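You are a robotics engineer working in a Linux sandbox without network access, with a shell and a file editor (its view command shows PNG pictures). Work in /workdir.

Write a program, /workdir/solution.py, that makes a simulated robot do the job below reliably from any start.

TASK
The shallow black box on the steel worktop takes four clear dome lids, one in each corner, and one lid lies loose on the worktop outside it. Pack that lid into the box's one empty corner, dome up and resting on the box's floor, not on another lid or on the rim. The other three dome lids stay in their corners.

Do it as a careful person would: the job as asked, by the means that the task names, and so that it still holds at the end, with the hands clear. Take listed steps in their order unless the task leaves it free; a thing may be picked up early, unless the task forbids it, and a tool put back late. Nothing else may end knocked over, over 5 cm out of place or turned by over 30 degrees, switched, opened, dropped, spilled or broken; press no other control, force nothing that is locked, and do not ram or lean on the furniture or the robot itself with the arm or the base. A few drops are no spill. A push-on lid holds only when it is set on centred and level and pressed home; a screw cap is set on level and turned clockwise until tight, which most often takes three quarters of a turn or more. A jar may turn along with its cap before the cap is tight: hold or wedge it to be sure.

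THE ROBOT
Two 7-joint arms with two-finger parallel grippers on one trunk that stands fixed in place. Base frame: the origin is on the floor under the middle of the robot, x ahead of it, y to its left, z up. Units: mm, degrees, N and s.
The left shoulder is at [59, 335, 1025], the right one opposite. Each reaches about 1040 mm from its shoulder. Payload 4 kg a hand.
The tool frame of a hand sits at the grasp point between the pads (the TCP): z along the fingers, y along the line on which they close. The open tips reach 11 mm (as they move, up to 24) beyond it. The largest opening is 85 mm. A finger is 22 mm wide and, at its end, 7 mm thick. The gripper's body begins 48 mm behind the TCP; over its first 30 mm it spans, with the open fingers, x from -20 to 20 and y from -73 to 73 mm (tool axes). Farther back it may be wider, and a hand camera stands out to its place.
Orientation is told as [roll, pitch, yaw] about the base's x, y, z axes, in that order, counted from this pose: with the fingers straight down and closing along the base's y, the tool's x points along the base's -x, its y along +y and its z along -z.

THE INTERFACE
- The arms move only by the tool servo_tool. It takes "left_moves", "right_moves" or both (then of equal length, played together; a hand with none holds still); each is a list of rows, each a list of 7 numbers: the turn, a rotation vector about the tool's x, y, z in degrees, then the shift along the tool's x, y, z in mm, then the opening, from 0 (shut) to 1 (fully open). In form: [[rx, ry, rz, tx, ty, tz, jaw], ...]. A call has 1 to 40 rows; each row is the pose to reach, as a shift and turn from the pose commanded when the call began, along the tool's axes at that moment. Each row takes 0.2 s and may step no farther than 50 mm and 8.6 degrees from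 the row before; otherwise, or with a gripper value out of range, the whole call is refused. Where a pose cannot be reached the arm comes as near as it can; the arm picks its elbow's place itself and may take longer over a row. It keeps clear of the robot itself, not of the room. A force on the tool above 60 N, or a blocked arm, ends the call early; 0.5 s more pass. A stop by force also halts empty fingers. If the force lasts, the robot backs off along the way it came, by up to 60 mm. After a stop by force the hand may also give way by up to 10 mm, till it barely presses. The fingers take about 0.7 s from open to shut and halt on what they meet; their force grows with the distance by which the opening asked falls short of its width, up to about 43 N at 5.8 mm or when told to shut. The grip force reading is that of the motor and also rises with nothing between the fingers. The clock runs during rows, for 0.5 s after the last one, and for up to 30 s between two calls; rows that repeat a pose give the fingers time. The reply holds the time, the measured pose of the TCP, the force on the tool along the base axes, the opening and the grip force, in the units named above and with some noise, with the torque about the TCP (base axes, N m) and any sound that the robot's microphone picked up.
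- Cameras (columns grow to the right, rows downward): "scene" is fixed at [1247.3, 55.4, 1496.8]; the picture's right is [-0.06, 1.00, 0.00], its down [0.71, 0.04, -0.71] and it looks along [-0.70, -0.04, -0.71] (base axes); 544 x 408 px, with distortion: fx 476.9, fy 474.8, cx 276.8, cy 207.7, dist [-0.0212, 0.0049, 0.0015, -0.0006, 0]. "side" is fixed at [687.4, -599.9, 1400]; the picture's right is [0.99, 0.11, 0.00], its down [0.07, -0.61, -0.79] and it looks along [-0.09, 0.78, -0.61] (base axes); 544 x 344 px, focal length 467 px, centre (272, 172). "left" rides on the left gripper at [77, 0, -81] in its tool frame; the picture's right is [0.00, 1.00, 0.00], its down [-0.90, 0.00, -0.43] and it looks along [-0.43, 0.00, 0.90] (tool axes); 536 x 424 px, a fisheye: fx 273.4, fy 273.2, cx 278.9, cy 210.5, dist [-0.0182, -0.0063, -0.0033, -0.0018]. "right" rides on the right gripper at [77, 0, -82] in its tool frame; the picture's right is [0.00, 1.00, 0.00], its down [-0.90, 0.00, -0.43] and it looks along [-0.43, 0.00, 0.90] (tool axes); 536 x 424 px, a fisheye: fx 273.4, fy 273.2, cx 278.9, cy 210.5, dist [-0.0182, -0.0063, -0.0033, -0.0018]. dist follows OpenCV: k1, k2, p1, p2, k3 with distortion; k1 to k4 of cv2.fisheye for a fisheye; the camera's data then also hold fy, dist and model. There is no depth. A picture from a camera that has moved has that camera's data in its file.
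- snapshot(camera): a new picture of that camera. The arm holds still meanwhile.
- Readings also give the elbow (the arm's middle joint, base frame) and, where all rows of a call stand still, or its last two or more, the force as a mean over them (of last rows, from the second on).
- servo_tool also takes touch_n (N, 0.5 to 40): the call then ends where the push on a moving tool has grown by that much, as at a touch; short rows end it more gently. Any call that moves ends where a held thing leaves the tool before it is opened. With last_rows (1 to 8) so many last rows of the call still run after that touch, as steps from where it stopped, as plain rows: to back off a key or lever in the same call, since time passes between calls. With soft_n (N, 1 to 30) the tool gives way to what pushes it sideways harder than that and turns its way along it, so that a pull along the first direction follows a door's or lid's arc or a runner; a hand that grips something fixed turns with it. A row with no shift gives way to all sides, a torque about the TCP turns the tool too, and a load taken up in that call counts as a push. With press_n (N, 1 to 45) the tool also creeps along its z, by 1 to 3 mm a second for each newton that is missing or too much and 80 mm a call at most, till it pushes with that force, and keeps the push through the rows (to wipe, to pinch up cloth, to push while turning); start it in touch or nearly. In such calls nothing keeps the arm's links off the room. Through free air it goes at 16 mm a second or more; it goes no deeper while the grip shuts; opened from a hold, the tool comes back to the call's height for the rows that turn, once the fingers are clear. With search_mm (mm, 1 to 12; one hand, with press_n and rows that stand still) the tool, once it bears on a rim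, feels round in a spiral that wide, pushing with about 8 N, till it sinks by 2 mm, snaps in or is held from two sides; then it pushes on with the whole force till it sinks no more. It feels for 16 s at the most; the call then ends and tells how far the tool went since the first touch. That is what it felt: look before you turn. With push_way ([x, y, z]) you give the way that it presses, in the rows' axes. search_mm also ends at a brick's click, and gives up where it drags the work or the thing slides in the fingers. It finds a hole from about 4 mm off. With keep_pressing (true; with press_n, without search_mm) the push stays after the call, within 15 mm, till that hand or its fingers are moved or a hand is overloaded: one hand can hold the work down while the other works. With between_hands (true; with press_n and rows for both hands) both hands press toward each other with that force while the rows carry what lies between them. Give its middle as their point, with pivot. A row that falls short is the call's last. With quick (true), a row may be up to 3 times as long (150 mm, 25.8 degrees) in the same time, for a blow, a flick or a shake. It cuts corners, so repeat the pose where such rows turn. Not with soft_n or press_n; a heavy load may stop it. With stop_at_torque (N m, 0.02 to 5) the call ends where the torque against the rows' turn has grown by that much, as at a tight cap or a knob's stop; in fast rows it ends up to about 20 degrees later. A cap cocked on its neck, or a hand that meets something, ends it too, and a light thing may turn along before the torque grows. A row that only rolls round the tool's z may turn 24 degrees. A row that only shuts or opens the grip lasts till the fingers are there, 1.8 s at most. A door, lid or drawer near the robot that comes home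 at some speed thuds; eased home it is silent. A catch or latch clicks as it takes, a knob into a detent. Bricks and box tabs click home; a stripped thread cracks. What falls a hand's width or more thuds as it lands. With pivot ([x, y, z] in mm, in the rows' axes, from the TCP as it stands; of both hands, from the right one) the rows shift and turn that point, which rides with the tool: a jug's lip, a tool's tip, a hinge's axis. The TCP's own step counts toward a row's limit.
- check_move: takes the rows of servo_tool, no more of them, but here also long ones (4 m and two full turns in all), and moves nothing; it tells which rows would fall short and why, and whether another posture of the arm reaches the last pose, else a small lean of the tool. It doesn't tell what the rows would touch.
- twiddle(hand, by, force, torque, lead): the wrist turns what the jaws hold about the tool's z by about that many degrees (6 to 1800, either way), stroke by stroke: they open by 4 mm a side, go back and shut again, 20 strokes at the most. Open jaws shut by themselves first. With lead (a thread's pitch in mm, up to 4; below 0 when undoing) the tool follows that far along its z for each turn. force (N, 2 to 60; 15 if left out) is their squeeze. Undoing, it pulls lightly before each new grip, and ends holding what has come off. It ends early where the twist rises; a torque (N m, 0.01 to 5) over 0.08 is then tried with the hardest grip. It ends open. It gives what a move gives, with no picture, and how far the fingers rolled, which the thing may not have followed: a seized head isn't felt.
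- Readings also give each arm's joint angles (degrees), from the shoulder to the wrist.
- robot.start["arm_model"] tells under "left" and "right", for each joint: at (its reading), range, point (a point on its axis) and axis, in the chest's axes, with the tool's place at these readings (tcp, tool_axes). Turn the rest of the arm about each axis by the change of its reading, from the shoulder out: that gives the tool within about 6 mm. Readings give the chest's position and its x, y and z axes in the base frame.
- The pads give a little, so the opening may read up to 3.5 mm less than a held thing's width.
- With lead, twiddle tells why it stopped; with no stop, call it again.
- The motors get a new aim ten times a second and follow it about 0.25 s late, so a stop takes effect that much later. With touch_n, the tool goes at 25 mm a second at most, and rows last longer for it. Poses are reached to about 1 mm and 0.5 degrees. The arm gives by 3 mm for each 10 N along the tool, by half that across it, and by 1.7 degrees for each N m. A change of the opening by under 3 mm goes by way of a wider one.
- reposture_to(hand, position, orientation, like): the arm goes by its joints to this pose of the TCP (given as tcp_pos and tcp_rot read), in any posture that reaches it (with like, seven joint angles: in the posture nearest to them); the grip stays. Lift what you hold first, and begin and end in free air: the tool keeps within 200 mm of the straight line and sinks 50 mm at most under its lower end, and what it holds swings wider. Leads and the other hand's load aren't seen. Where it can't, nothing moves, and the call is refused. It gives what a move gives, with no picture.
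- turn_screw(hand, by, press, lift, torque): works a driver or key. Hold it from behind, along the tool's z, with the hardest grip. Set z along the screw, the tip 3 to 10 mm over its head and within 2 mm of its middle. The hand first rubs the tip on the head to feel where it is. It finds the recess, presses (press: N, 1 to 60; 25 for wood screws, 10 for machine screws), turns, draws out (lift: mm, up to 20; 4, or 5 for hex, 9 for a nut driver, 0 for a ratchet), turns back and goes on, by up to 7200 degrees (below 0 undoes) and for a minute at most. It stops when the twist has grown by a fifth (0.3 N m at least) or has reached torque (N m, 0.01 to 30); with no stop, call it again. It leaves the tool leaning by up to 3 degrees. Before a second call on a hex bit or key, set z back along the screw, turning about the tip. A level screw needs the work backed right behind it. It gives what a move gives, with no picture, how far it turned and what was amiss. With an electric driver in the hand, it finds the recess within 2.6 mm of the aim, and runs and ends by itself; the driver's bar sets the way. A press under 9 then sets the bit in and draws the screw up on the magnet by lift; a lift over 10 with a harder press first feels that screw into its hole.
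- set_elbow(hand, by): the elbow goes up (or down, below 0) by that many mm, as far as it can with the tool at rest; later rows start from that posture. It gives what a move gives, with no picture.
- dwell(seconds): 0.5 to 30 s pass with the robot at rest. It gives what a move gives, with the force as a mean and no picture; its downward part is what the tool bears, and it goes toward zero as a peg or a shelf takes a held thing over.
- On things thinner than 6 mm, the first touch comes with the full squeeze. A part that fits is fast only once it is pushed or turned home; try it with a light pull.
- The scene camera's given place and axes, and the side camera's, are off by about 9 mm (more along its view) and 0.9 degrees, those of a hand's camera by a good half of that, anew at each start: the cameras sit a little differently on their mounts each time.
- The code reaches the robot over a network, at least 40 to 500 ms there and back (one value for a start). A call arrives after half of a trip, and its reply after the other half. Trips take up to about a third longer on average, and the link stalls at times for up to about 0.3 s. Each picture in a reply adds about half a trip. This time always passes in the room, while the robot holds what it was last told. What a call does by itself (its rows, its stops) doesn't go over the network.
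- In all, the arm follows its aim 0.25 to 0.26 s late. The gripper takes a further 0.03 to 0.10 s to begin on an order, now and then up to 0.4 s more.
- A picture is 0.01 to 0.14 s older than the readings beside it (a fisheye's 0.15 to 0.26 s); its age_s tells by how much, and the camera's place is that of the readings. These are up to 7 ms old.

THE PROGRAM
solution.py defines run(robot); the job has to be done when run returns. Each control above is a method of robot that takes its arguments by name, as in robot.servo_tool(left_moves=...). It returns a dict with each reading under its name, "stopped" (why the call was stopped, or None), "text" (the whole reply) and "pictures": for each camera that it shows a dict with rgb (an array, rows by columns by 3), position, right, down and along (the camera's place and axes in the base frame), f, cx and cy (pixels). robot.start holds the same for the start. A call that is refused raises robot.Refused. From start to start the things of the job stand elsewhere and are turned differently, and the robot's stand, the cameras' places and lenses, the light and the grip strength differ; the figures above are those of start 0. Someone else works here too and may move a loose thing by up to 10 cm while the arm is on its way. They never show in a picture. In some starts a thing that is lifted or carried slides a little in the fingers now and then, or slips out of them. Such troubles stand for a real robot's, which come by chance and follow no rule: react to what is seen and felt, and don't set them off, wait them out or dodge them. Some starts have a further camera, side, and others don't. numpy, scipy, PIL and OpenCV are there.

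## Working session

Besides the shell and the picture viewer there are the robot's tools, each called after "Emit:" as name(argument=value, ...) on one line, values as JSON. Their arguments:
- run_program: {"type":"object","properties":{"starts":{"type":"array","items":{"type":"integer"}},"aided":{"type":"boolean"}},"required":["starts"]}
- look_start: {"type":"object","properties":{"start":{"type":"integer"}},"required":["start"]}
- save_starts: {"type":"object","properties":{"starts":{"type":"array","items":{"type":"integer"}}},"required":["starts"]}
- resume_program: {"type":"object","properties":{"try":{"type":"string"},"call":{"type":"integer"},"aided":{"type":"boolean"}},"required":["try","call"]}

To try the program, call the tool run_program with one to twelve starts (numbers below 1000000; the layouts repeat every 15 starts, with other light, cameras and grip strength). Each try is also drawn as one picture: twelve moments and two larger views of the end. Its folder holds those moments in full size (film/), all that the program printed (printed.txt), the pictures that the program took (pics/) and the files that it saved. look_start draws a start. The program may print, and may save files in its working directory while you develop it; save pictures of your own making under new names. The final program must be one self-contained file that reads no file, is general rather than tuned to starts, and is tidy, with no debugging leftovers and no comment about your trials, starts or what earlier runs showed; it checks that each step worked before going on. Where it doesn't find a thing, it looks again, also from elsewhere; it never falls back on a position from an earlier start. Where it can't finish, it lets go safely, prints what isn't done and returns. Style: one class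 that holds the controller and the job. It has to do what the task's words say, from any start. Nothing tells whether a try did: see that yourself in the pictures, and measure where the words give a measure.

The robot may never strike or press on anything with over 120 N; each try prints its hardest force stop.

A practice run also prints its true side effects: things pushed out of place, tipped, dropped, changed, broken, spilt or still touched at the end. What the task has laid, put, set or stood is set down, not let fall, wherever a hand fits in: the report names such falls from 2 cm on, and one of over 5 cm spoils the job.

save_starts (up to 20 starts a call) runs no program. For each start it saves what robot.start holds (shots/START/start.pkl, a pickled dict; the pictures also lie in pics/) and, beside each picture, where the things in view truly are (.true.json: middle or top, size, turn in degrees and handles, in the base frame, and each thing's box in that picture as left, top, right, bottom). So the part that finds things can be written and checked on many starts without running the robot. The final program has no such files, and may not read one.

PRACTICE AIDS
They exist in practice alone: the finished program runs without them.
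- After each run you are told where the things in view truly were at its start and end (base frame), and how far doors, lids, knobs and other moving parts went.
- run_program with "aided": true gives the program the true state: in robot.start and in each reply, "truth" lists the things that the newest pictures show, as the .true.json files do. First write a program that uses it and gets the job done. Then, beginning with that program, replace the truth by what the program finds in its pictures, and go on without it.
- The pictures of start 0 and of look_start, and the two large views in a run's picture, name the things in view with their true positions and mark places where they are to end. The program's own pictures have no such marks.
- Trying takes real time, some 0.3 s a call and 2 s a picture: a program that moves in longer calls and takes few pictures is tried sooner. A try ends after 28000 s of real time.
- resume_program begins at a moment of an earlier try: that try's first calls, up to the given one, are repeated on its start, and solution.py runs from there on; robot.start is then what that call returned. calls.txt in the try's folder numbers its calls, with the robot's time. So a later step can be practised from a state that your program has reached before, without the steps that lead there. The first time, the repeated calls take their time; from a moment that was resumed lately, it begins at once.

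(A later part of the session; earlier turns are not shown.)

```bash
cd /workdir; cat dev/core.py
```

```text
"""Pack the loose dome lid into the empty corner of the black box.

The lid's skirt is wider than the open gripper, so the fingers hold the dome a little above it.
The worktop lies beyond the reach of an upright hand, so the hand leans, with its camera on top.
Units are mm and degrees; places are in the base frame unless said otherwise.
"""
from itertools import product
from types import SimpleNamespace

import cv2
import numpy as np
from scipy.ndimage import map_coordinates
from scipy.optimize import least_squares
from scipy.spatial.transform import Rotation

HANDS = ("left", "right")
SIDE = {"left": 1.0, "right": -1.0}
UP = np.array([0.0, 0.0, 1.0])

WORKTOP_Z = 800.0
WORK_AREA = ((600.0, 1100.0), (-700.0, 700.0))
BOX_HALF = np.array([115.0, 105.0])
BOX_HEIGHT = 36.0
BOX_SHEET = 3.0                              # thickness of the walls and the floor
CORNERS = np.array([[55.0, 50.0], [-55.0, 50.0], [-55.0, -50.0], [55.0, -50.0]])
LID_RADIUS = 44.5
LID_HEIGHT = 44.0
DOME_RADIUS = 41.3                           # the dome is part of a sphere ...
DOME_CENTRE = 3.5                            # ... with its centre this far above the lid's foot

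FULL_OPENING = 85.0
PAD_CORNER = np.array([-11.0, 0.0, 11.0])    # lowest point of the leaning fingers, tool frame
# One half of the hand as blocks in the tool frame: x span, y span (from the pad's face), z span.
HAND_BLOCKS = (((-11, 11), (0, 8), (-27, 11)),
               ((-7, 7), (8, 14), (-30, 3)),
               ((-20, 20), (0, 14), (-48, -29)),
               ((-14, 14), (14, 31), (-48, -33)),
               ((-20, 20), (-42, 31), (-78, -48)),
               ((-38, 38), (-42, -4), (-150, -78)))
ARM_SLACK = 17.0                             # how far short of stretched out the arm stays
HOVER = 75.0                                 # fingertips above the worktop, clear of lids and box
CARRY_LOW = 18.0                             # lid's foot above the bare worktop
CARRY_HIGH = 56.0                            # lid's foot above the worktop, over the box
LEANS = range(30, 61, 3)
GRIP_HEIGHTS = (11.0, 14.0, 17.0, 20.0)      # fingertips above the lid's foot
SQUEEZE = 9.0                                # how much narrower than the dome the jaws are set
INSET = 2.0                                  # evens out the gaps to the walls and to the other lids
MAX_ROUNDS = 10


class Setback(Exception):
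    """A step did not work; the job goes on from a fresh look."""


class LidPacker:
    """Controller and job: find the box and the lid, carry the lid over, check the result."""

    def __init__(self, robot):
        self.robot = robot
        self.state = robot.start
        self.jaw = dict.fromkeys(HANDS, 1.0)
        self.arms = {hand: self.measure_arm(hand) for hand in HANDS}
        self.cameras = {hand: self.nominal_camera(hand) for hand in HANDS}
        self.views = []                      # recent pictures of the worktop
        self.box = None                      # x, y, yaw
        self.packed = {}                     # corner number: foot of the lid that stands there
        self.lid = None                      # foot of the loose lid, where it was last known
        self.holder = None                   # the hand that has the lid
        self.held = None                     # the held lid's foot, in that hand's tool frame

    # ------------------------------------------------------------------ geometry

    @staticmethod
    def spin(angle):
        """Rotation about the vertical."""
        return Rotation.from_euler("z", angle, degrees=True).as_matrix()

    @staticmethod
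    def leaning(heading, lean):
        """Tool axes with level fingers that point along the heading, lean degrees off straight down."""
        ahead = np.array([np.cos(np.radians(heading)), np.sin(np.radians(heading)), 0.0])
        sin, cos = np.sin(np.radians(lean)), np.cos(np.radians(lean))
        x, z = ahead * cos + UP * sin, ahead * sin - UP * cos
        return np.column_stack([x, np.cross(z, x), z])

    @staticmethod
    def hand_points(opening):
        """Points all over the hand's blocks, in the tool frame."""
        points = []
        for spans in HAND_BLOCKS:
            ticks = [np.linspace(low, high, 2 + (high - low) // 12) for low, high in spans]
            points += product(*ticks)
        half = np.array(points) + [0, opening / 2, 0]
        return np.vstack([half, half * [1, -1, 1]])

    def from_box(self, local, box=None):
        x, y, yaw = self.box if box is None else box
        return np.asarray(local) @ self.spin(yaw).T + [x, y, WORKTOP_Z]

    def to_box(self, points):
        x, y, yaw = self.box
        return (np.asarray(points) - [x, y, WORKTOP_Z]) @ self.spin(yaw)

    def beyond_box(self, points):
        """Level distance from the box's outline; negative inside it."""
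        over = np.abs(self.to_box(points)[..., :2]) - BOX_HALF
        return np.linalg.norm(np.maximum(over, 0), axis=-1) + np.minimum(over.max(-1), 0)

    def corner_place(self, corner, inset=0.0):
        """Foot of a lid in this corner, moved by inset toward the middle along both walls."""
        return self.from_box([*(CORNERS[corner] - inset * np.sign(CORNERS[corner])), BOX_SHEET])

    def clearance(self, points):
        """Least distance of the points from the box's walls and the packed lids."""
        sideways = np.abs(self.beyond_box(points) + BOX_SHEET / 2) - BOX_SHEET / 2
        room = np.maximum(sideways, points[..., 2] - WORKTOP_Z - BOX_HEIGHT)
        for foot in self.packed.values():
            dome = np.linalg.norm(points - foot - DOME_CENTRE * UP, axis=-1) - DOME_RADIUS - 1
            room = np.minimum(room, dome)
        return room.min(-1)

    # ------------------------------------------------------------------ arms

    def measure_arm(self, hand):
        model = self.state["arm_model"][hand]
        shoulder, elbow, wrist = (np.array(model["point"][joint]) for joint in (1, 3, 5))
        return SimpleNamespace(
            shoulder=self.state["chest position"] + shoulder @ np.array(self.state["chest axes"]),
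            reach=np.linalg.norm(elbow - shoulder) + np.linalg.norm(wrist - elbow) - ARM_SLACK,
            hand_length=np.linalg.norm(model["tcp"] - wrist),
            roll_sense=np.sign(np.dot(model["axis"][6], model["tool_axes"][2])))

    def pose(self, hand):
        turn = Rotation.from_euler("xyz", self.state[hand + "_tcp_rot"], degrees=True).as_matrix()
        return np.array(self.state[hand + "_tcp_pos"], float), turn @ np.diag([-1.0, 1.0, -1.0])

    def opening(self, hand):
        return self.state[hand + "_opening"]

    def bearing(self, hand, point):
        """Heading from the shoulder to a point."""
        dx, dy = (np.asarray(point) - self.arms[hand].shoulder)[:2]
        return np.degrees(np.arctan2(dy, dx))

    def spare_reach(self, hand, tcp, axes):
        arm = self.arms[hand]
        return arm.reach - np.linalg.norm(tcp - axes[:, 2] * arm.hand_length - arm.shoulder)

    def servo(self, rows, **options):
        """Play rows of turn and shift, for one hand or both, at the present jaw setting."""
        moves = {hand + "_moves": [[*map(float, row), float(self.jaw[hand])] for row in rows[hand]]
                 for hand in rows}
        self.state = self.robot.servo_tool(**moves, **options)
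        return self.state["stopped"]

    def glide(self, goals, step=35.0, **options):
        """Move hands straight to their (position, axes), easing in and out; tells why it stopped."""
        paths, count = {}, 1
        for hand, (position, axes) in goals.items():
            here, now = self.pose(hand)
            turn = Rotation.from_matrix(now.T @ axes).as_rotvec(degrees=True)
            shift = now.T @ (position - here)
            paths[hand] = np.r_[turn, shift]
            count = max(count, np.linalg.norm(shift) / step, np.linalg.norm(turn) / 6.0)
        count = min(int(np.ceil(count * 1.3)), 39)
        time = np.minimum(np.arange(1, count + 2) / count, 1.0)
        share = time - 0.3 * np.sin(2 * np.pi * time) / (2 * np.pi)
        return self.servo({hand: np.outer(share, path) for hand, path in paths.items()}, **options)

    def go(self, goals, within=4.0, step=35.0):
        """Move through free air and make sure that the hands got there."""
        for _ in range(3):
            stopped = self.glide(goals, step)
            self.check_hold()
            if stopped:
                raise Setback("a move was stopped: " + stopped)
            miss = max(np.linalg.norm(self.pose(hand)[0] - goal[0]) for hand, goal in goals.items())
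            if miss < within:
                return
        if miss > 2 * within:
            raise Setback(f"a hand fell {miss:.0f} mm short")

    def feel_down(self, hand, position, axes, force=3.0, step=5.0):
        """Move slowly to a pose; True if the hand met something on the way."""
        return self.glide({hand: (position, axes)}, step, touch_n=force) is not None

    def set_opening(self, hand, opening):
        self.jaw[hand] = float(np.clip(opening / FULL_OPENING, 0.0, 1.0))
        self.servo({hand: np.zeros((2, 6))})

    def rise(self, hand, height):
        """Go straight up till the fingertips are at least this far above the worktop."""
        position, axes = self.pose(hand)
        missing = WORKTOP_Z + height - (position + axes @ PAD_CORNER)[2]
        if missing > 3:
            self.glide({hand: (position + missing * UP, axes)}, step=15.0)

    def turn_cameras_up(self):
        """Roll both hands half a turn, the way that their last joints have room for."""
        rows = {}
        for hand in HANDS:
            sense = -np.sign(self.state[hand + "_joint angles"][6]) * self.arms[hand].roll_sense
            rows[hand] = np.outer(np.arange(1, 10) / 9, [0, 0, 180 * sense, 0, 0, 0])
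        self.servo(rows)

    def rest_pose(self, hand):
        return np.array([520.0, 400.0 * SIDE[hand], WORKTOP_Z + 280]), self.leaning(0, 30)

    def make_way_for(self, hand):
        other = HANDS[1 - HANDS.index(hand)]
        if np.linalg.norm(self.pose(other)[0] - self.rest_pose(other)[0]) > 20:
            self.rise(other, 150)
            self.go({other: self.rest_pose(other)}, within=15)

    # ------------------------------------------------------------------ cameras

    @staticmethod
    def make_view(picture):
        grey = cv2.GaussianBlur(picture["rgb"].mean(2).astype(np.float32), (0, 0), 0.7)
        return SimpleNamespace(
            grey=grey, position=np.array(picture["position"]),
            axes=np.array([picture["right"], picture["down"], picture["along"]]),
            focal=np.array([picture["f"], picture["fy"]]),
            centre=np.array([picture["cx"], picture["cy"]]), dist=picture["dist"])

    @staticmethod
    def remounted(view, mount):
        """The view with its camera shifted (mount[:3]) and turned (mount[3:]) in its own axes."""
        turn = Rotation.from_rotvec(mount[3:], degrees=True).as_matrix()
        return SimpleNamespace(**{**vars(view), "position": view.position + mount[:3] @ view.axes,
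                                  "axes": turn @ view.axes})

    @staticmethod
    def project(view, points):
        """Pixels of points in a fisheye view."""
        local = (points - view.position) @ view.axes.T
        off_axis = np.hypot(local[..., 0], local[..., 1]) + 1e-9
        angle = np.arctan2(off_axis, local[..., 2])
        bent = angle * np.polyval([*view.dist[3::-1], 1.0], np.minimum(angle, 1.4) ** 2)
        return local[..., :2] * (bent / off_axis)[..., None] * view.focal + view.centre

    @staticmethod
    def sample(image, pixels):
        return map_coordinates(image, [pixels[..., 1], pixels[..., 0]], order=1, cval=np.nan)

    def shade(self, view, points):
        """Log brightness at points; NaN where the picture does not show them."""
        return self.sample(view.shade, self.project(view, points))

    def image_normals(self, view, points, outward, along):
        """Pixels of points on edges, and the unit normals of these edges in the picture."""
        pixels = self.project(view, points)
        normal = self.project(view, points + 0.5 * outward) - pixels
        tangent = self.project(view, points + 0.5 * along) - pixels
        tangent /= np.linalg.norm(tangent, axis=1, keepdims=True)
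        normal -= tangent * np.sum(normal * tangent, 1, keepdims=True)
        return pixels, normal / np.linalg.norm(normal, axis=1, keepdims=True)

    def find_edges(self, image, pixels, normals, reach):
        """Steepest dark-to-bright step within reach along each normal: its pixel and its size."""
        steps = np.arange(-reach - 3, reach + 3.01, 0.25)
        profile = self.sample(image, pixels[:, None] + steps[:, None] * normals[:, None])
        rise = np.nan_to_num(profile[:, 16:-8] - profile[:, 8:-16], nan=-1.0)
        best, rows = rise.argmax(1), np.arange(len(pixels))
        light = profile[rows[:, None], best[:, None] + np.arange(2, 23)] ** 1.5
        weight = np.nan_to_num(np.diff(light)).clip(0) + 1e-9
        offset = steps[12:-12][best] + weight @ np.linspace(-2.375, 2.375, 20) / weight.sum(1)
        size = np.where(np.isnan(light).any(1), 0.0, rise[rows, best])
        return pixels + offset[:, None] * normals, size

    def nominal_camera(self, hand):
        """The hand's camera as told, in the tool frame, with no mount correction yet."""
        tcp, axes = self.pose(hand)
        view = self.make_view(self.state["pictures"][hand])
        view.position, view.axes = (view.position - tcp) @ axes, view.axes @ axes
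        view.mount = np.zeros(6)
        return view

    def calibrate(self, hand, grey):
        """Fit the camera's mount to the outline of the open pads.

        The brightest value of each pixel so far shows the dark pads against the lightest ground.
        """
        camera = self.cameras[hand]
        camera.grey = np.maximum(camera.grey, grey)
        edges = (((6.7, 42.4, 9.6), (-4.0, 42.4, 9.6), (0, -1, 0), 7),
                 ((-9.75, 42.4, 4.5), (-9.75, 42.4, -22), (0, -1, 0), 8),
                 ((9.75, 44.0, 9.6), (9.75, 48.0, 9.6), (0, 0, 1), 4))
        points, outward, along = [], [], []
        for (first, last, normal, count), side in product(edges, (1, -1)):
            line = np.linspace(first, last, count) * [1, side, 1]
            points += list(line)
            outward += [np.multiply(normal, [1, side, 1])] * count
            along += [line[1] - line[0]] * count
        points, outward, along = np.array(points), np.array(outward), np.array(along)
        pixels, normals = self.image_normals(camera, points, outward, along)

        shifts = np.array(list(product(np.arange(-15, 15.1, 1.25), np.arange(-15, 15.1, 1.25),
                                       np.arange(-22, 22.1, 2.0))))
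        pixels = self.project(camera, points - (shifts @ camera.axes)[:, None])
        shade = np.log(camera.grey + 8)
        contrast = self.sample(shade, pixels + 2.5 * normals) - self.sample(shade, pixels - 2.5 * normals)
< truncated lines 304-468 >
...rim, spokes, np.roll(spokes, 1, 0) - np.roll(spokes, -1, 0))
            normals[self.shade(view, centre + 47.5 * spokes) < ground] *= -1
            scale = view.focal[0] / np.linalg.norm(view.position - centre)
            found, size = self.find_edges(view.grey, pixels, normals, max(1.0, np.round(reach * scale)))
            weight = np.where(spokes[:, 2] > 0.05, 1.0, 0.3) * (size > 2.0) / 0.5

            def misfit(trial):
                error = np.sum((self.project(view, rim + trial - foot) - found) * normals, 1)
                return np.r_[error * weight, (trial - start) / [10, 10, 10 if free_height else 0.01]]
            foot = least_squares(misfit, foot, loss="soft_l1").x
        return foot

    def dome_near(self, view, foot, span):
        """The lid within span of a place, at that height; None if none is there."""
        around = [(middle - span, middle + span) for middle in foot[:2]]
        best, score = self.search_dome(view, around, foot[2], 2.0 if span < 30 else 3.0)
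        return self.fit_dome(view, best) if score > 0.5 else None

    def see_packed_lids(self, view):
        feet = {corner: self.dome_near(view, self.corner_place(corner), 14) for corner in range(4)}
        self.packed = {corner: foot for corner, foot in feet.items() if foot is not None}

    # ------------------------------------------------------------------ looking for things

    def surveys(self):
        """Pairs of views of the worktop, each from new places."""
        for x, y, height in ((690, 230, 280), (720, 400, 240), (740, 150, 200), (640, 320, 330)):
            for hand in HANDS:
                self.rise(hand, HOVER)
            self.go({hand: (np.array([x, y * SIDE[hand], WORKTOP_Z + height]), self.leaning(0, 40))
                     for hand in HANDS}, within=15)
            self.views = [self.look(hand) for hand in HANDS]
            yield self.views

    def nearer_hand(self, point):
        return "left" if point[1] > 0 else "right"

    def inspect_box(self):
        """Look at the box from above and note which corners hold a lid."""
        if self.box is not None and self.view_box_from_above():
            return
        for views in self.surveys():
            box, agreement = max(map(self.search_box, views), key=lambda fit: fit[1])
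            if agreement > 0.45:
                self.box = box
                if self.view_box_from_above():
                    return
        raise Setback("the box with its three lids was not found")

    def view_box_from_above(self):
        for height in (220, 270):
            middle = self.from_box([0, 0, 0])
            view = self.look_at(self.nearer_hand(middle), middle, height)
            if self.see_box(view):
                self.see_packed_lids(view)
                if len(self.packed) >= 3:
                    return True
        return False

    def find_loose_lid(self):
        """Find the lid on the worktop and confirm it from straight above."""
        if self.lid is not None and self.confirm_lid(self.lid):
            return
        if self.views and self.try_views(self.views):
            return
        if not any(map(self.try_views, self.surveys())):
            raise Setback("the loose lid was not found")

    def try_views(self, views):
        self.views = []
        guesses = [self.search_dome(view, WORK_AREA, WORKTOP_Z, 4.0) for view in views]
        return any(self.confirm_lid(foot) for foot, score in sorted(guesses, key=lambda guess: -guess[1]) if score > 0.25)

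    def confirm_lid(self, place):
        view = self.look_at(self.nearer_hand(place), place, 170)
        self.lid = self.dome_near(view, [place[0], place[1], WORKTOP_Z], 140)
        return self.lid is not None

    # ------------------------------------------------------------------ planning

    def grip_pose(self, foot, heading, grip):
        """Tool pose that puts the fingers' lowest corners at the grip's height beside a lid."""
        axes = self.leaning(heading, grip.lean)
        return foot + grip.height * UP - axes @ PAD_CORNER, axes

    def headings(self, hand, foot, grip):
        """Headings from which a hand can hold a lid there and rise with it, each with its room."""
        points, options = self.hand_points(FULL_OPENING - 2), []
        for heading in self.bearing(hand, foot) + np.arange(-55, 56, 5):
            tcp, axes = self.grip_pose(foot, heading, grip)
            if min(self.spare_reach(hand, tcp + lift * UP, axes) for lift in (0, 60)) > 0:
                options.append((heading, self.clearance(tcp + points @ axes.T)))
        return options

    def best_heading(self, hand, foot, grip, enough):
        """The heading nearest to the arm's own that leaves enough room, or else the most room."""
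        own = self.bearing(hand, foot)
        return max(self.headings(hand, foot, grip), default=(None, -np.inf),
                   key=lambda option: min(option[1], enough) - 0.03 * abs(option[0] - own))

    def relay_spot(self, hand, grip):
        """A place between the lid and the box, so on the worktop, from where this hand can go on."""
        way = self.from_box([0, 0, 0]) - self.lid
        for share in np.arange(0.05, 1.0, 0.025):
            spot = self.lid + share * way
            if self.beyond_box(spot) < 95:
                break
            tcp, axes = self.grip_pose(spot, self.bearing(hand, spot), grip)
            if self.spare_reach(hand, tcp + 60 * UP, axes) > 10:
                return spot
        return None

    def plan_carry(self, corner):
        """Choose hand, lean and grip height: for the corner, or for a relay spot on the way to it."""
        place, plans = self.corner_place(corner, INSET), []
        for hand, lean, height in product(HANDS, LEANS, GRIP_HEIGHTS):
            grip = SimpleNamespace(hand=hand, lean=lean, height=height, spot=None)
            heading, room = self.best_heading(hand, place, grip, enough=7)
            if heading is None:
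                continue
            worth = min(room, 7) - 0.12 * lean - 0.25 * height - 0.03 * abs(heading - self.bearing(hand, place))
            if self.best_heading(hand, self.lid, grip, enough=15)[1] < 2:
                grip.spot, worth = self.relay_spot(hand, grip), worth - 2.5
                if grip.spot is None:
                    continue
            plans.append((worth, grip))
        for _, grip in sorted(plans, key=lambda plan: -plan[0]):
            if grip.spot is not None:
                grip = self.plan_relay(grip.spot)
            if grip is not None:
                return grip
        raise Setback("no hand reaches both the lid and a place for it")

    def plan_relay(self, spot):
        for lean, hand in product(LEANS, HANDS):
            grip = SimpleNamespace(hand=hand, lean=lean, height=GRIP_HEIGHTS[0], spot=spot)
            if all(self.best_heading(hand, foot, grip, enough=15)[1] > 4 for foot in (self.lid, spot)):
                return grip
        return None

    # ------------------------------------------------------------------ handling the lid

    def held_foot(self):
        tcp, axes = self.pose(self.holder)
        return tcp + axes @ self.held

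    def check_hold(self):
        """Notice a lid that has left the fingers: they then reach the opening that was asked."""
        hand = self.holder
        if hand is not None and self.opening(hand) < self.jaw[hand] * FULL_OPENING + 1.5:
            self.lid, self.holder = self.held_foot(), None
            raise Setback("the lid slipped out of the fingers")

    def see_held_lid(self, view):
        """Measure where the lid sits in the fingers, for it may have slid."""
        foot = self.dome_near(view, self.held_foot(), 12)
        if foot is not None:
            tcp, axes = self.pose(self.holder)
            self.held = (self.fit_dome(view, foot, free_height=True) - tcp) @ axes

    def carry_to(self, foot, axes, step=25.0, within=4.0):
        self.go({self.holder: (foot - axes @ self.held, axes)}, within, step)

    def hover_over_lid(self, grip):
        """Bring the open hand over the lid, and follow the lid till it is seen to stay put."""
        hand, steady = grip.hand, 0
        self.make_way_for(hand)
        for _ in range(8):
            heading, room = self.best_heading(hand, self.lid, grip, enough=15)
            if room < 0:
                raise Setback("the lid has been moved out of this hand's reach")
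            tcp, axes = self.grip_pose(self.lid, heading, grip)
            self.go({hand: (tcp + (HOVER - grip.height) * UP, axes)}, step=25.0)
            seen = self.dome_near(self.look(hand), self.lid, 110)
            if seen is None:
                raise Setback("the lid is no longer under the hand")
            moved, self.lid = np.linalg.norm(seen - self.lid), seen
            steady = steady + 1 if moved < 6 else 0
            if steady and moved < 1.5:
                return heading
        raise Setback("the lid does not lie still")

    def pick_up(self, grip):
        hand = grip.hand
        heading = self.hover_over_lid(grip)
        for height in (LID_HEIGHT - 4, grip.height):
            tcp, axes = self.grip_pose(self.lid, heading, grip)
            if self.feel_down(hand, tcp + (height - grip.height) * UP, axes):
                raise Setback("the fingers met something on their way down")
            seen = self.dome_near(self.look(hand), self.lid, 12)
            if seen is None or np.linalg.norm(seen - self.lid) > 6:
                raise Setback("the lid is not between the fingers")
            self.lid = seen
        tcp, axes = self.grip_pose(self.lid, heading, grip)
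        if np.linalg.norm(tcp - self.pose(hand)[0]) > 1.5:
            self.feel_down(hand, tcp, axes)
        width = 2 * np.sqrt(DOME_RADIUS ** 2 - (grip.height - DOME_CENTRE) ** 2)
        self.set_opening(hand, width - SQUEEZE)
        tcp, axes = self.pose(hand)
        self.holder, self.held = hand, (self.lid - tcp) @ axes * [1, 0, 1]
        self.check_hold()
        self.carry_to(self.lid + CARRY_LOW * UP, axes, step=8.0)
        self.see_held_lid(self.look(hand))

    def carry_toward(self, place, axes):
        """Carry the lid low over the worktop toward a place, as far as the box leaves room."""
        first, first_axes = self.held_foot(), self.pose(self.holder)[1]
        last = np.array([place[0], place[1], WORKTOP_Z + CARRY_LOW])
        turn = Rotation.from_matrix(axes @ first_axes.T).as_rotvec()
        points, goal = self.hand_points(FULL_OPENING) - self.held, None
        for share in np.linspace(0.02, 1.0, 50):
            foot = first + share * (last - first)
            now = Rotation.from_rotvec(share * turn).as_matrix() @ first_axes
            if self.beyond_box(foot) < LID_RADIUS + 20 or self.clearance(foot + points @ now.T) < 15:
                break
            goal = foot, now
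        if goal is not None:
            self.carry_to(*goal)

    def set_down(self, place):
        """Lower the lid till it touches, and let go if that is at the height of the place."""
        hand = self.holder
        axes = self.pose(hand)[1]
        touched = False
        for height, step in ((8.0, 5.0), (-8.0, 2.0)):
            touched = touched or self.feel_down(hand, place + height * UP - axes @ self.held, axes, 2.5, step)
            self.check_hold()
        if self.held_foot()[2] > place[2] + 7:
            return False
        self.lid, self.holder = np.array(place), None
        self.set_opening(hand, self.opening(hand) + 5.5)
        self.rise(hand, HOVER)
        self.set_opening(hand, FULL_OPENING)
        return True

    def put_on_worktop(self, spot, axes):
        self.carry_toward(spot, axes)
        if not self.set_down(np.array([*self.held_foot()[:2], WORKTOP_Z])):
            raise Setback("something lies under the lid")

    def put_into_corner(self, grip, corner):
        hand = grip.hand

        def aim():
            place = self.corner_place(corner, INSET)
            heading, _ = self.best_heading(hand, place, grip, enough=7)
            if heading is None:
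                raise Setback("the corner is out of this hand's reach")
            return place, self.leaning(heading, grip.lean)

        def high(foot):
            return np.array([foot[0], foot[1], WORKTOP_Z + CARRY_HIGH])

        def check_box():
            view = self.look(hand)
            self.see_held_lid(view)
            self.see_box(view)

        self.carry_toward(*aim())
        self.carry_to(high(self.held_foot()), self.pose(hand)[1], step=12.0)
        check_box()
        for _ in range(4):
            place, axes = aim()
            self.carry_to(high(place), axes)
            check_box()
            place = self.corner_place(corner, INSET)
            if np.linalg.norm((place - self.held_foot())[:2]) > 12:
                continue
            self.carry_to(high(place), axes, step=8.0, within=1.5)
            if self.set_down(place):
                return
            self.carry_to(high(self.held_foot()), axes, step=10.0)
        raise Setback("the lid does not go down into the corner")

    # ------------------------------------------------------------------ the job

    def free_hands(self):
        """After a setback: set a held lid back on the worktop, and lift the hands open."""
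        if self.holder is not None:
            axes = self.pose(self.holder)[1]
            self.carry_to(np.array([*self.held_foot()[:2], WORKTOP_Z + CARRY_HIGH]), axes, step=12.0)
            self.carry_to(self.lid + CARRY_HIGH * UP, axes)
            self.set_down(self.lid)
        for hand in HANDS:
            self.rise(hand, HOVER)
            if self.jaw[hand] < 1.0:
                self.set_opening(hand, FULL_OPENING)

    def work_round(self):
        """Look at the box; True if it is packed, else bring the lid one step nearer to that."""
        self.free_hands()
        self.inspect_box()
        if len(self.packed) == 4:
            return True
        corner = min(set(range(4)) - set(self.packed))
        self.find_loose_lid()
        grip = self.plan_carry(corner)
        self.pick_up(grip)
        if grip.spot is None:
            self.put_into_corner(grip, corner)
        else:
            heading, _ = self.best_heading(grip.hand, grip.spot, grip, enough=15)
            self.put_on_worktop(grip.spot, self.leaning(heading, grip.lean))
        return False

    def run(self):
        self.turn_cameras_up()
        done = False
        for _ in range(MAX_ROUNDS):
            try:
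                done = self.work_round()
            except (Setback, self.robot.Refused) as setback:
                print("Setback:", setback)
            if done:
                break
        self.free_hands()
        self.go({hand: self.rest_pose(hand) for hand in HANDS}, within=30)
        print("Done: four lids stand in the box." if done else "Not done: the lid is not packed into its corner.")


def run(robot):
    LidPacker(robot).run()
```

```bash
cd /workdir; cat dev/harness.py; cat dev/data.py; cat dev/offline.py; ls runs | tail -40
```

```text
# ---- practice harness
import pickle
_LOG=[]; _F=open('trace.txt','w')
def _p(*a): print(*a,file=_F,flush=True)
np.set_printoptions(precision=1,suppress=True,linewidth=200)
class _Spy:
    def __init__(s,r): s.r=r; s.start=r.start; s.Refused=r.Refused; s.last=dict(r.start); s.n=0; _LOG.append(dict(cam=None,**r.start))
    def __getattr__(s,name):
        def call(**k):
            out=getattr(s.r,name)(**k); s.n+=1; s.last={**s.last,**out}
            if name=='snapshot':
                _LOG.append(dict(cam=k['camera'],call=s.n,**s.last))
                T=[(t['centre'],t['tilt'],t['foot_top_z'][0]) for t in out.get('truth',[]) if t['name']=='dome lid']
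                _p(f'  #{s.n} snap',k['camera'],f'pic{len(_LOG)-1}',[t for t in T if t[0] not in s.__dict__.setdefault('packed',[])])
                s.packed+=[t[0] for t in T if t[2]==803 and out.get('time',0)<12]
            else:
                for h in HANDS:
                    if h+'_moves' in k: _p(f'  #{s.n} t{out["time"]}',h,len(k[h+'_moves']),out[h+'_tcp_pos'],out[h+'_tcp_rot'],'op',out[h+'_opening'],out[h+'_finger_force'],'F',out[h+'_ft_force'],(out['stopped'] or '')[:110],[l for l in out['text'].split('\n') if 'sound' in l or 'heard' in l] or '')
            return out
        return call
def _wrap(name,show):
    if not hasattr(LidPacker,name): return
    f=getattr(LidPacker,name)
    def g(self,*a,**k):
        try: r=f(self,*a,**k)
        except Setback as e: _p(name,'SETBACK',e); raise
        _p(name,show(self,r)); return r
    setattr(LidPacker,name,g)
_wrap('see_box',lambda s,r:(r,s.box))
_wrap('see_packed_lids',lambda s,r:{c:s.to_box(f) for c,f in s.packed.items()})
_wrap('confirm_lid',lambda s,r:s.lid)
_wrap('plan_carry',lambda s,r:r)
_wrap('hover_over_lid',lambda s,r:(r,s.lid))
_wrap('see_held_lid',lambda s,r:(s.held,s.held_foot()))
_wrap('pick_up',lambda s,r:'')
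_wrap('set_down',lambda s,r:r)
_wrap('work_round',lambda s,r:r)
def run(robot):
    try: LidPacker(_Spy(robot)).run()
    finally: pickle.dump(_LOG,open('log.pkl','wb'))
import pickle,glob,numpy as np,cv2,re
def logs(pat='runs/00[56]_start*/log.pkl'):
    out=[]
    for f in sorted(glob.glob('/workdir/'+pat),key=lambda f:int(re.search(r'start(\d+)',f).group(1))):
        out.append((int(re.search(r'start(\d+)',f).group(1)),pickle.load(open(f,'rb'))))
    return out
def sheet(ims,name,cols=4,scale=1):
    H=max(i.shape[0] for i in ims);W=max(i.shape[1] for i in ims)
    rows=-(-len(ims)//cols); S=np.zeros((rows*H,cols*W,3),np.uint8)
    for k,i in enumerate(ims):
        if i.ndim==2: i=np.dstack([i]*3)
        S[k//cols*H:k//cols*H+i.shape[0],k%cols*W:k%cols*W+i.shape[1]]=i
    if scale!=1: S=cv2.resize(S,None,fx=scale,fy=scale,interpolation=cv2.INTER_AREA)
    cv2.imwrite('/workdir/viz/'+name,S[:,:,::-1])
from scipy.spatial.transform import Rotation as Rot
R0=np.diag([-1.,1.,-1.])
def tool(e,h):
    return np.array(e[h+'_tcp_pos'],float), Rot.from_euler('xyz',e[h+'_tcp_rot'],degrees=True).as_matrix()@R0
def proj(p,X,pos=None,A=None):
    pos=p['position'] if pos is None else pos
    A=np.array([p['right'],p['down'],p['along']]) if A is None else A
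    c=(np.asarray(X)-pos)@A.T
    r=np.hypot(c[...,0],c[...,1])+1e-9; th=np.arctan2(r,c[...,2]); k=p['dist']
    d=th*(1+k[0]*th**2+k[1]*th**4+k[2]*th**6+k[3]*th**8)/r
    return np.stack([p['cx']+p['f']*d*c[...,0],p['cy']+p['fy']*d*c[...,1]],-1)
from data import *
import importlib, core, time, sys
from core import *
np.set_printoptions(precision=1,suppress=True,linewidth=190)
class Fake:
    def __init__(s,L): s.start=L[0]
    def snapshot(s,camera): return s.e
def replay(L):
    r=Fake(L); P=LidPacker(r)
    def look(k):
        r.e=L[k]; P.state={**P.state,**L[k]}; return P.look(L[k]['cam'])
    return P,look
002_start0
003_start0
004_start0
005_start1
005_start2
005_start3
005_start5
005_start6
005_start7
006_start10
006_start11
006_start12
006_start13
006_start14
006_start15
006_start4
006_start8
006_start9
```

```bash
cd /workdir; sed -n 296,475p dev/core.py
```

```text
        pixels, normals = self.image_normals(camera, points, outward, along)

        shifts = np.array(list(product(np.arange(-15, 15.1, 1.25), np.arange(-15, 15.1, 1.25),
                                       np.arange(-22, 22.1, 2.0))))
        pixels = self.project(camera, points - (shifts @ camera.axes)[:, None])
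        shade = np.log(camera.grey + 8)
        contrast = self.sample(shade, pixels + 2.5 * normals) - self.sample(shade, pixels - 2.5 * normals)
        mount = np.r_[shifts[np.nan_to_num(contrast).clip(-0.5, 1.0).mean(1).argmax()], 0, 0, 0]
        for reach in (4, 2, 1.5):
            pixels = self.project(self.remounted(camera, mount), points)
            found, size = self.find_edges(camera.grey, pixels, normals, reach)

            def misfit(trial):
                error = np.sum((self.project(self.remounted(camera, trial), points) - found) * normals, 1)
                return np.r_[error[size > 8] / 0.3, trial[:3] / 5.0, trial[3:] / 0.15]
            mount = least_squares(misfit, mount, loss="soft_l1").x
        camera.mount = mount

    def hidden_pixels(self, camera, opening):
        """Mask of the hand itself and of the dark border of the fisheye."""
        mask = np.ones(camera.grey.shape, np.uint8)
        cv2.circle(mask, np.round(camera.centre).astype(int).tolist(), int(camera.focal[0]), 0, -1)
        for spans, side in product(HAND_BLOCKS[:5], (1, -1)):
            block = np.array(list(product(*(np.linspace(*span, 4) for span in spans))))
            pixels = self.project(camera, (block + [0, opening / 2, 0]) * [1, side, 1])
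            cv2.fillConvexPoly(mask, cv2.convexHull(np.round(pixels).astype(np.int32)), 1)
        return cv2.dilate(mask, np.ones((5, 5), np.uint8)) > 0

    def look(self, hand):
        """Take a picture with a hand's camera, placed by the tool's pose and the fitted mount."""
        view = self.make_view(self.robot.snapshot(camera=hand)["pictures"][hand])
        if self.jaw[hand] == 1.0 and abs(self.opening(hand) - FULL_OPENING - 0.2) < 0.5:
            self.calibrate(hand, view.grey)
        camera = self.remounted(self.cameras[hand], self.cameras[hand].mount)
        tcp, axes = self.pose(hand)
        view.position, view.axes = tcp + axes @ camera.position, camera.axes @ axes.T
        view.grey = np.where(self.hidden_pixels(camera, self.opening(hand)), np.nan, view.grey)
        view.shade = np.log(view.grey + 8)
        return view

    def look_at(self, hand, spot, height):
        """Hover over a spot on the worktop, leaning as little as the reach allows, and look."""
        heading = self.bearing(hand, spot)
        for back, lean in product((0.35, 0.7, 1.2), range(32, 58, 3)):
            axes = self.leaning(heading, lean)
            position = [spot[0], spot[1], WORKTOP_Z] + height * (UP - back * self.spin(heading)[:, 0])
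            if self.spare_reach(hand, position, axes) > 5:
                break
        self.make_way_for(hand)
        self.rise(hand, HOVER)
        self.go({hand: (position, axes)}, within=15)
        return self.look(hand)

    # ------------------------------------------------------------------ seeing the box

    def box_outline(self, view, box):
        """Points of the box's outline in a view (box frame), their outward and edge directions."""
        eye = (view.position - [box[0], box[1], WORKTOP_Z]) @ self.spin(box[2])
        points, outward, along = [], [], []
        for axis, side in product((0, 1), (1, -1)):
            normal, tangent = np.eye(3)[axis] * side, np.eye(3)[1 - axis]
            height = 0.0 if side * eye[axis] > BOX_HALF[axis] else BOX_HEIGHT
            for share in np.linspace(-0.92, 0.92, 24):
                points.append((normal + share * tangent) * [*BOX_HALF, 0] + height * UP)
                outward.append(normal)
                along.append(tangent)
        return np.array(points), np.array(outward), np.array(along)

    def fit_box(self, view, box, reaches=(14, 8, 4, 3)):
        """Fit the box to its outline; gives the pose and the share of the outline that agrees."""
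        start = fit = np.r_[box, 0.0]        # the fourth value takes up the error in range
        for reach in reaches:
            points, outward, along = self.box_outline(view, fit[:3])
            turn = self.spin(fit[2]).T

            def placed(trial):
                return self.from_box(points + trial[3] * UP, trial[:3])
            pixels, normals = self.image_normals(view, placed(fit), outward @ turn, along @ turn)
            found, size = self.find_edges(view.grey, pixels, normals, reach)
            strong = size > 0.25 * self.sample(view.grey, found) + 3

            def error(trial):
                return np.sum((self.project(view, placed(trial)) - found) * normals, 1)
            fit = least_squares(lambda trial: np.r_[error(trial)[strong] / 0.5, (trial - start) / [20, 20, 20, 1]],
                                fit, loss="cauchy" if reach < 5 else "soft_l1",
                                bounds=([-np.inf] * 3 + [-6], [np.inf] * 3 + [6])).x
        shown = np.isfinite(self.sample(view.grey, pixels))
        agree = strong & (np.abs(error(fit)) < 1.5)
        return fit[:3], agree.sum() / max(shown.sum(), 40)

    def search_box(self, view):
        """Find the box anywhere in a view as a dark rectangle on a lighter ground."""
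        cell = 5.0
        xs, ys = (np.arange(low - 150, high + 150, cell) for low, high in WORK_AREA)
        grid = np.stack(np.meshgrid(xs, ys, [WORKTOP_Z + 0.7 * BOX_HEIGHT], indexing="ij"), -1)[:, :, 0]
        shade = self.shade(view, grid)
        light = np.nan_to_num((shade - np.nanpercentile(shade, 70) + 0.9).clip(-0.35, 0.35))
        patch = np.stack(np.meshgrid(*[np.arange(-180, 181, cell)] * 2, [0], indexing="ij"), -1)[:, :, 0]
        guesses = []
        for yaw in range(0, 180, 6):
            outside = (np.abs(patch @ self.spin(yaw))[..., :2] - BOX_HALF).max(-1)
            inner, outer = (outside > -25) & (outside < -3), (outside > 3) & (outside < 25)
            score = cv2.filter2D(light, -1, outer / outer.sum() - inner / inner.sum())
            row, column = np.unravel_index(score.argmax(), score.shape)
            guesses.append((score.max(), xs[row], ys[column], yaw))
        _, x, y, yaw = max(guesses)
        return max((self.fit_box(view, (x, y, yaw + turn)) for turn in (0, 90)), key=lambda fit: fit[1])

    def see_box(self, view):
        """Update the box's pose from a view; False if the view does not show it well."""
        box, agreement = self.fit_box(view, self.box) if self.box is not None else (None, 0.0)
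        if agreement < 0.75:
            box, agreement = max((box, agreement), self.search_box(view), key=lambda fit: fit[1])
        if agreement < 0.6:
            return False
        if self.box is not None:
            box[2] = self.box[2] + (box[2] - self.box[2] + 90) % 180 - 90
            self.packed = {corner: self.from_box(self.to_box(foot), box) for corner, foot in self.packed.items()}
        self.box = box
        return True

    # ------------------------------------------------------------------ seeing lids

    @staticmethod
    def dome_outline(view, centres, count):
        """Unit vectors from the domes' centres to their outlines in a view."""
        to_eye = view.position - centres
        distance = np.linalg.norm(to_eye, axis=-1, keepdims=True)
        to_eye = to_eye / distance
        first = np.cross(to_eye, [1.0, 0.0, 0.0])
        first /= np.linalg.norm(first, axis=-1, keepdims=True)
        second = np.cross(to_eye, first)
        angle = np.arange(count)[:, None] * 2 * np.pi / count
        near = (DOME_RADIUS / distance)[..., None]
        spokes = first[..., None, :] * np.cos(angle) + second[..., None, :] * np.sin(angle)
        spokes = spokes * np.sqrt(1 - near ** 2) + to_eye[..., None, :] * near
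        spokes[..., 2] = np.maximum(spokes[..., 2], 0)
        return spokes / np.linalg.norm(spokes, axis=-1, keepdims=True)

    def dome_score(self, view, feet, count=32):
        """How well a clear dome explains the view at each foot, from 0 to 1.

        Its edge is a band that is darker than the steel, or lighter than the black box.
        """
        centres = feet + DOME_CENTRE * UP
        spokes = self.dome_outline(view, centres, count)
        inside, band, outside = (self.shade(view, centres[:, None] + radius * spokes)
                                 for radius in (30.0, 39.0, 47.5))
        on_black = outside < np.nanpercentile(view.shade, 75) - 0.9
        dark_band = np.minimum(outside - band, 2 * (inside - band)) / 0.08
        dark_band[np.abs(outside - inside) > 0.45] = 0.0
        light_band = np.minimum((band - outside) / 0.4, (band - inside) / 0.08)
        fit = np.where(on_black, light_band, dark_band).clip(-1, 1)
        return np.nansum(fit, 1) / np.maximum(np.isfinite(fit).sum(1), 0.7 * count)

    def search_dome(self, view, spans, height, cell):
        """Best foot for a dome on a level grid over the x and y spans, and its score."""
        feet = np.array(list(product(*(np.arange(low, high + 0.1, cell) for low, high in spans), [height])))
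        if height == WORKTOP_Z:
            feet = feet[self.beyond_box(feet) > LID_RADIUS - 8]
        scores = np.concatenate([self.dome_score(view, part) for part in np.array_split(feet, len(feet) // 4000 + 1)])
        return feet[scores.argmax()], scores.max()

    def fit_dome(self, view, foot, free_height=False):
        """Refine a lid's foot on the sharp outer edge of its dome."""
        start = foot = np.array(foot, float)
        ground = np.nanpercentile(view.shade, 75) - 0.9
        for reach in (3.0, 2.0, 1.2):
            centre = foot + DOME_CENTRE * UP
            spokes = self.dome_outline(view, centre, 90)
            rim = centre + DOME_RADIUS * spokes
            pixels, normals = self.image_normals(view, rim, spokes, np.roll(spokes, 1, 0) - np.roll(spokes, -1, 0))
            normals[self.shade(view, centre + 47.5 * spokes) < ground] *= -1
            scale = view.focal[0] / np.linalg.norm(view.position - centre)
            found, size = self.find_edges(view.grey, pixels, normals, max(1.0, np.round(reach * scale)))
            weight = np.where(spokes[:, 2] > 0.05, 1.0, 0.3) * (size > 2.0) / 0.5

            def misfit(trial):
                error = np.sum((self.project(view, rim + trial - foot) - found) * normals, 1)
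                return np.r_[error * weight, (trial - start) / [10, 10, 10 if free_height else 0.01]]
```

Emit:
run_program(starts=[0], aided=true)

```text
start 0: the program ran to its end; ended at 78 s after 39 calls; force stops 0; side effects: none; picture: runs/007_start0/film.png
truly, at the start (base frame, mm): dome lid middle [820.0, -122.0, 822.0], turned -117.0 degrees; lid caddy middle [802.0, 164.0, 818.0], turned 2.0 degrees; dome lid middle [745.0, 212.0, 825.0], turned 2.0 degrees; dome lid middle [855.0, 216.0, 825.0], turned 2.0 degrees; dome lid middle [859.0, 116.0, 825.0], turned 2.0 degrees
truly, at the end (base frame, mm): dome lid middle [753.0, 115.0, 825.0], turned -81.0 degrees; lid caddy middle [802.0, 164.0, 818.0], turned 2.0 degrees; dome lid middle [745.0, 212.0, 825.0], turned 2.0 degrees; coffee cup middle [761.0, -637.0, 834.0], turned -178.0 degrees
truly, parts that move: kettle switch turns from 0 (shut) to 14 (open) degrees: 0 at the start, 0 to 0 on the way, 0 at the end; kettle lid turns from 0 (shut) to 82 (open) degrees: -0 at the start, -0 to -0 on the way, -0 at the end
Done: four lids stand in the box.
```

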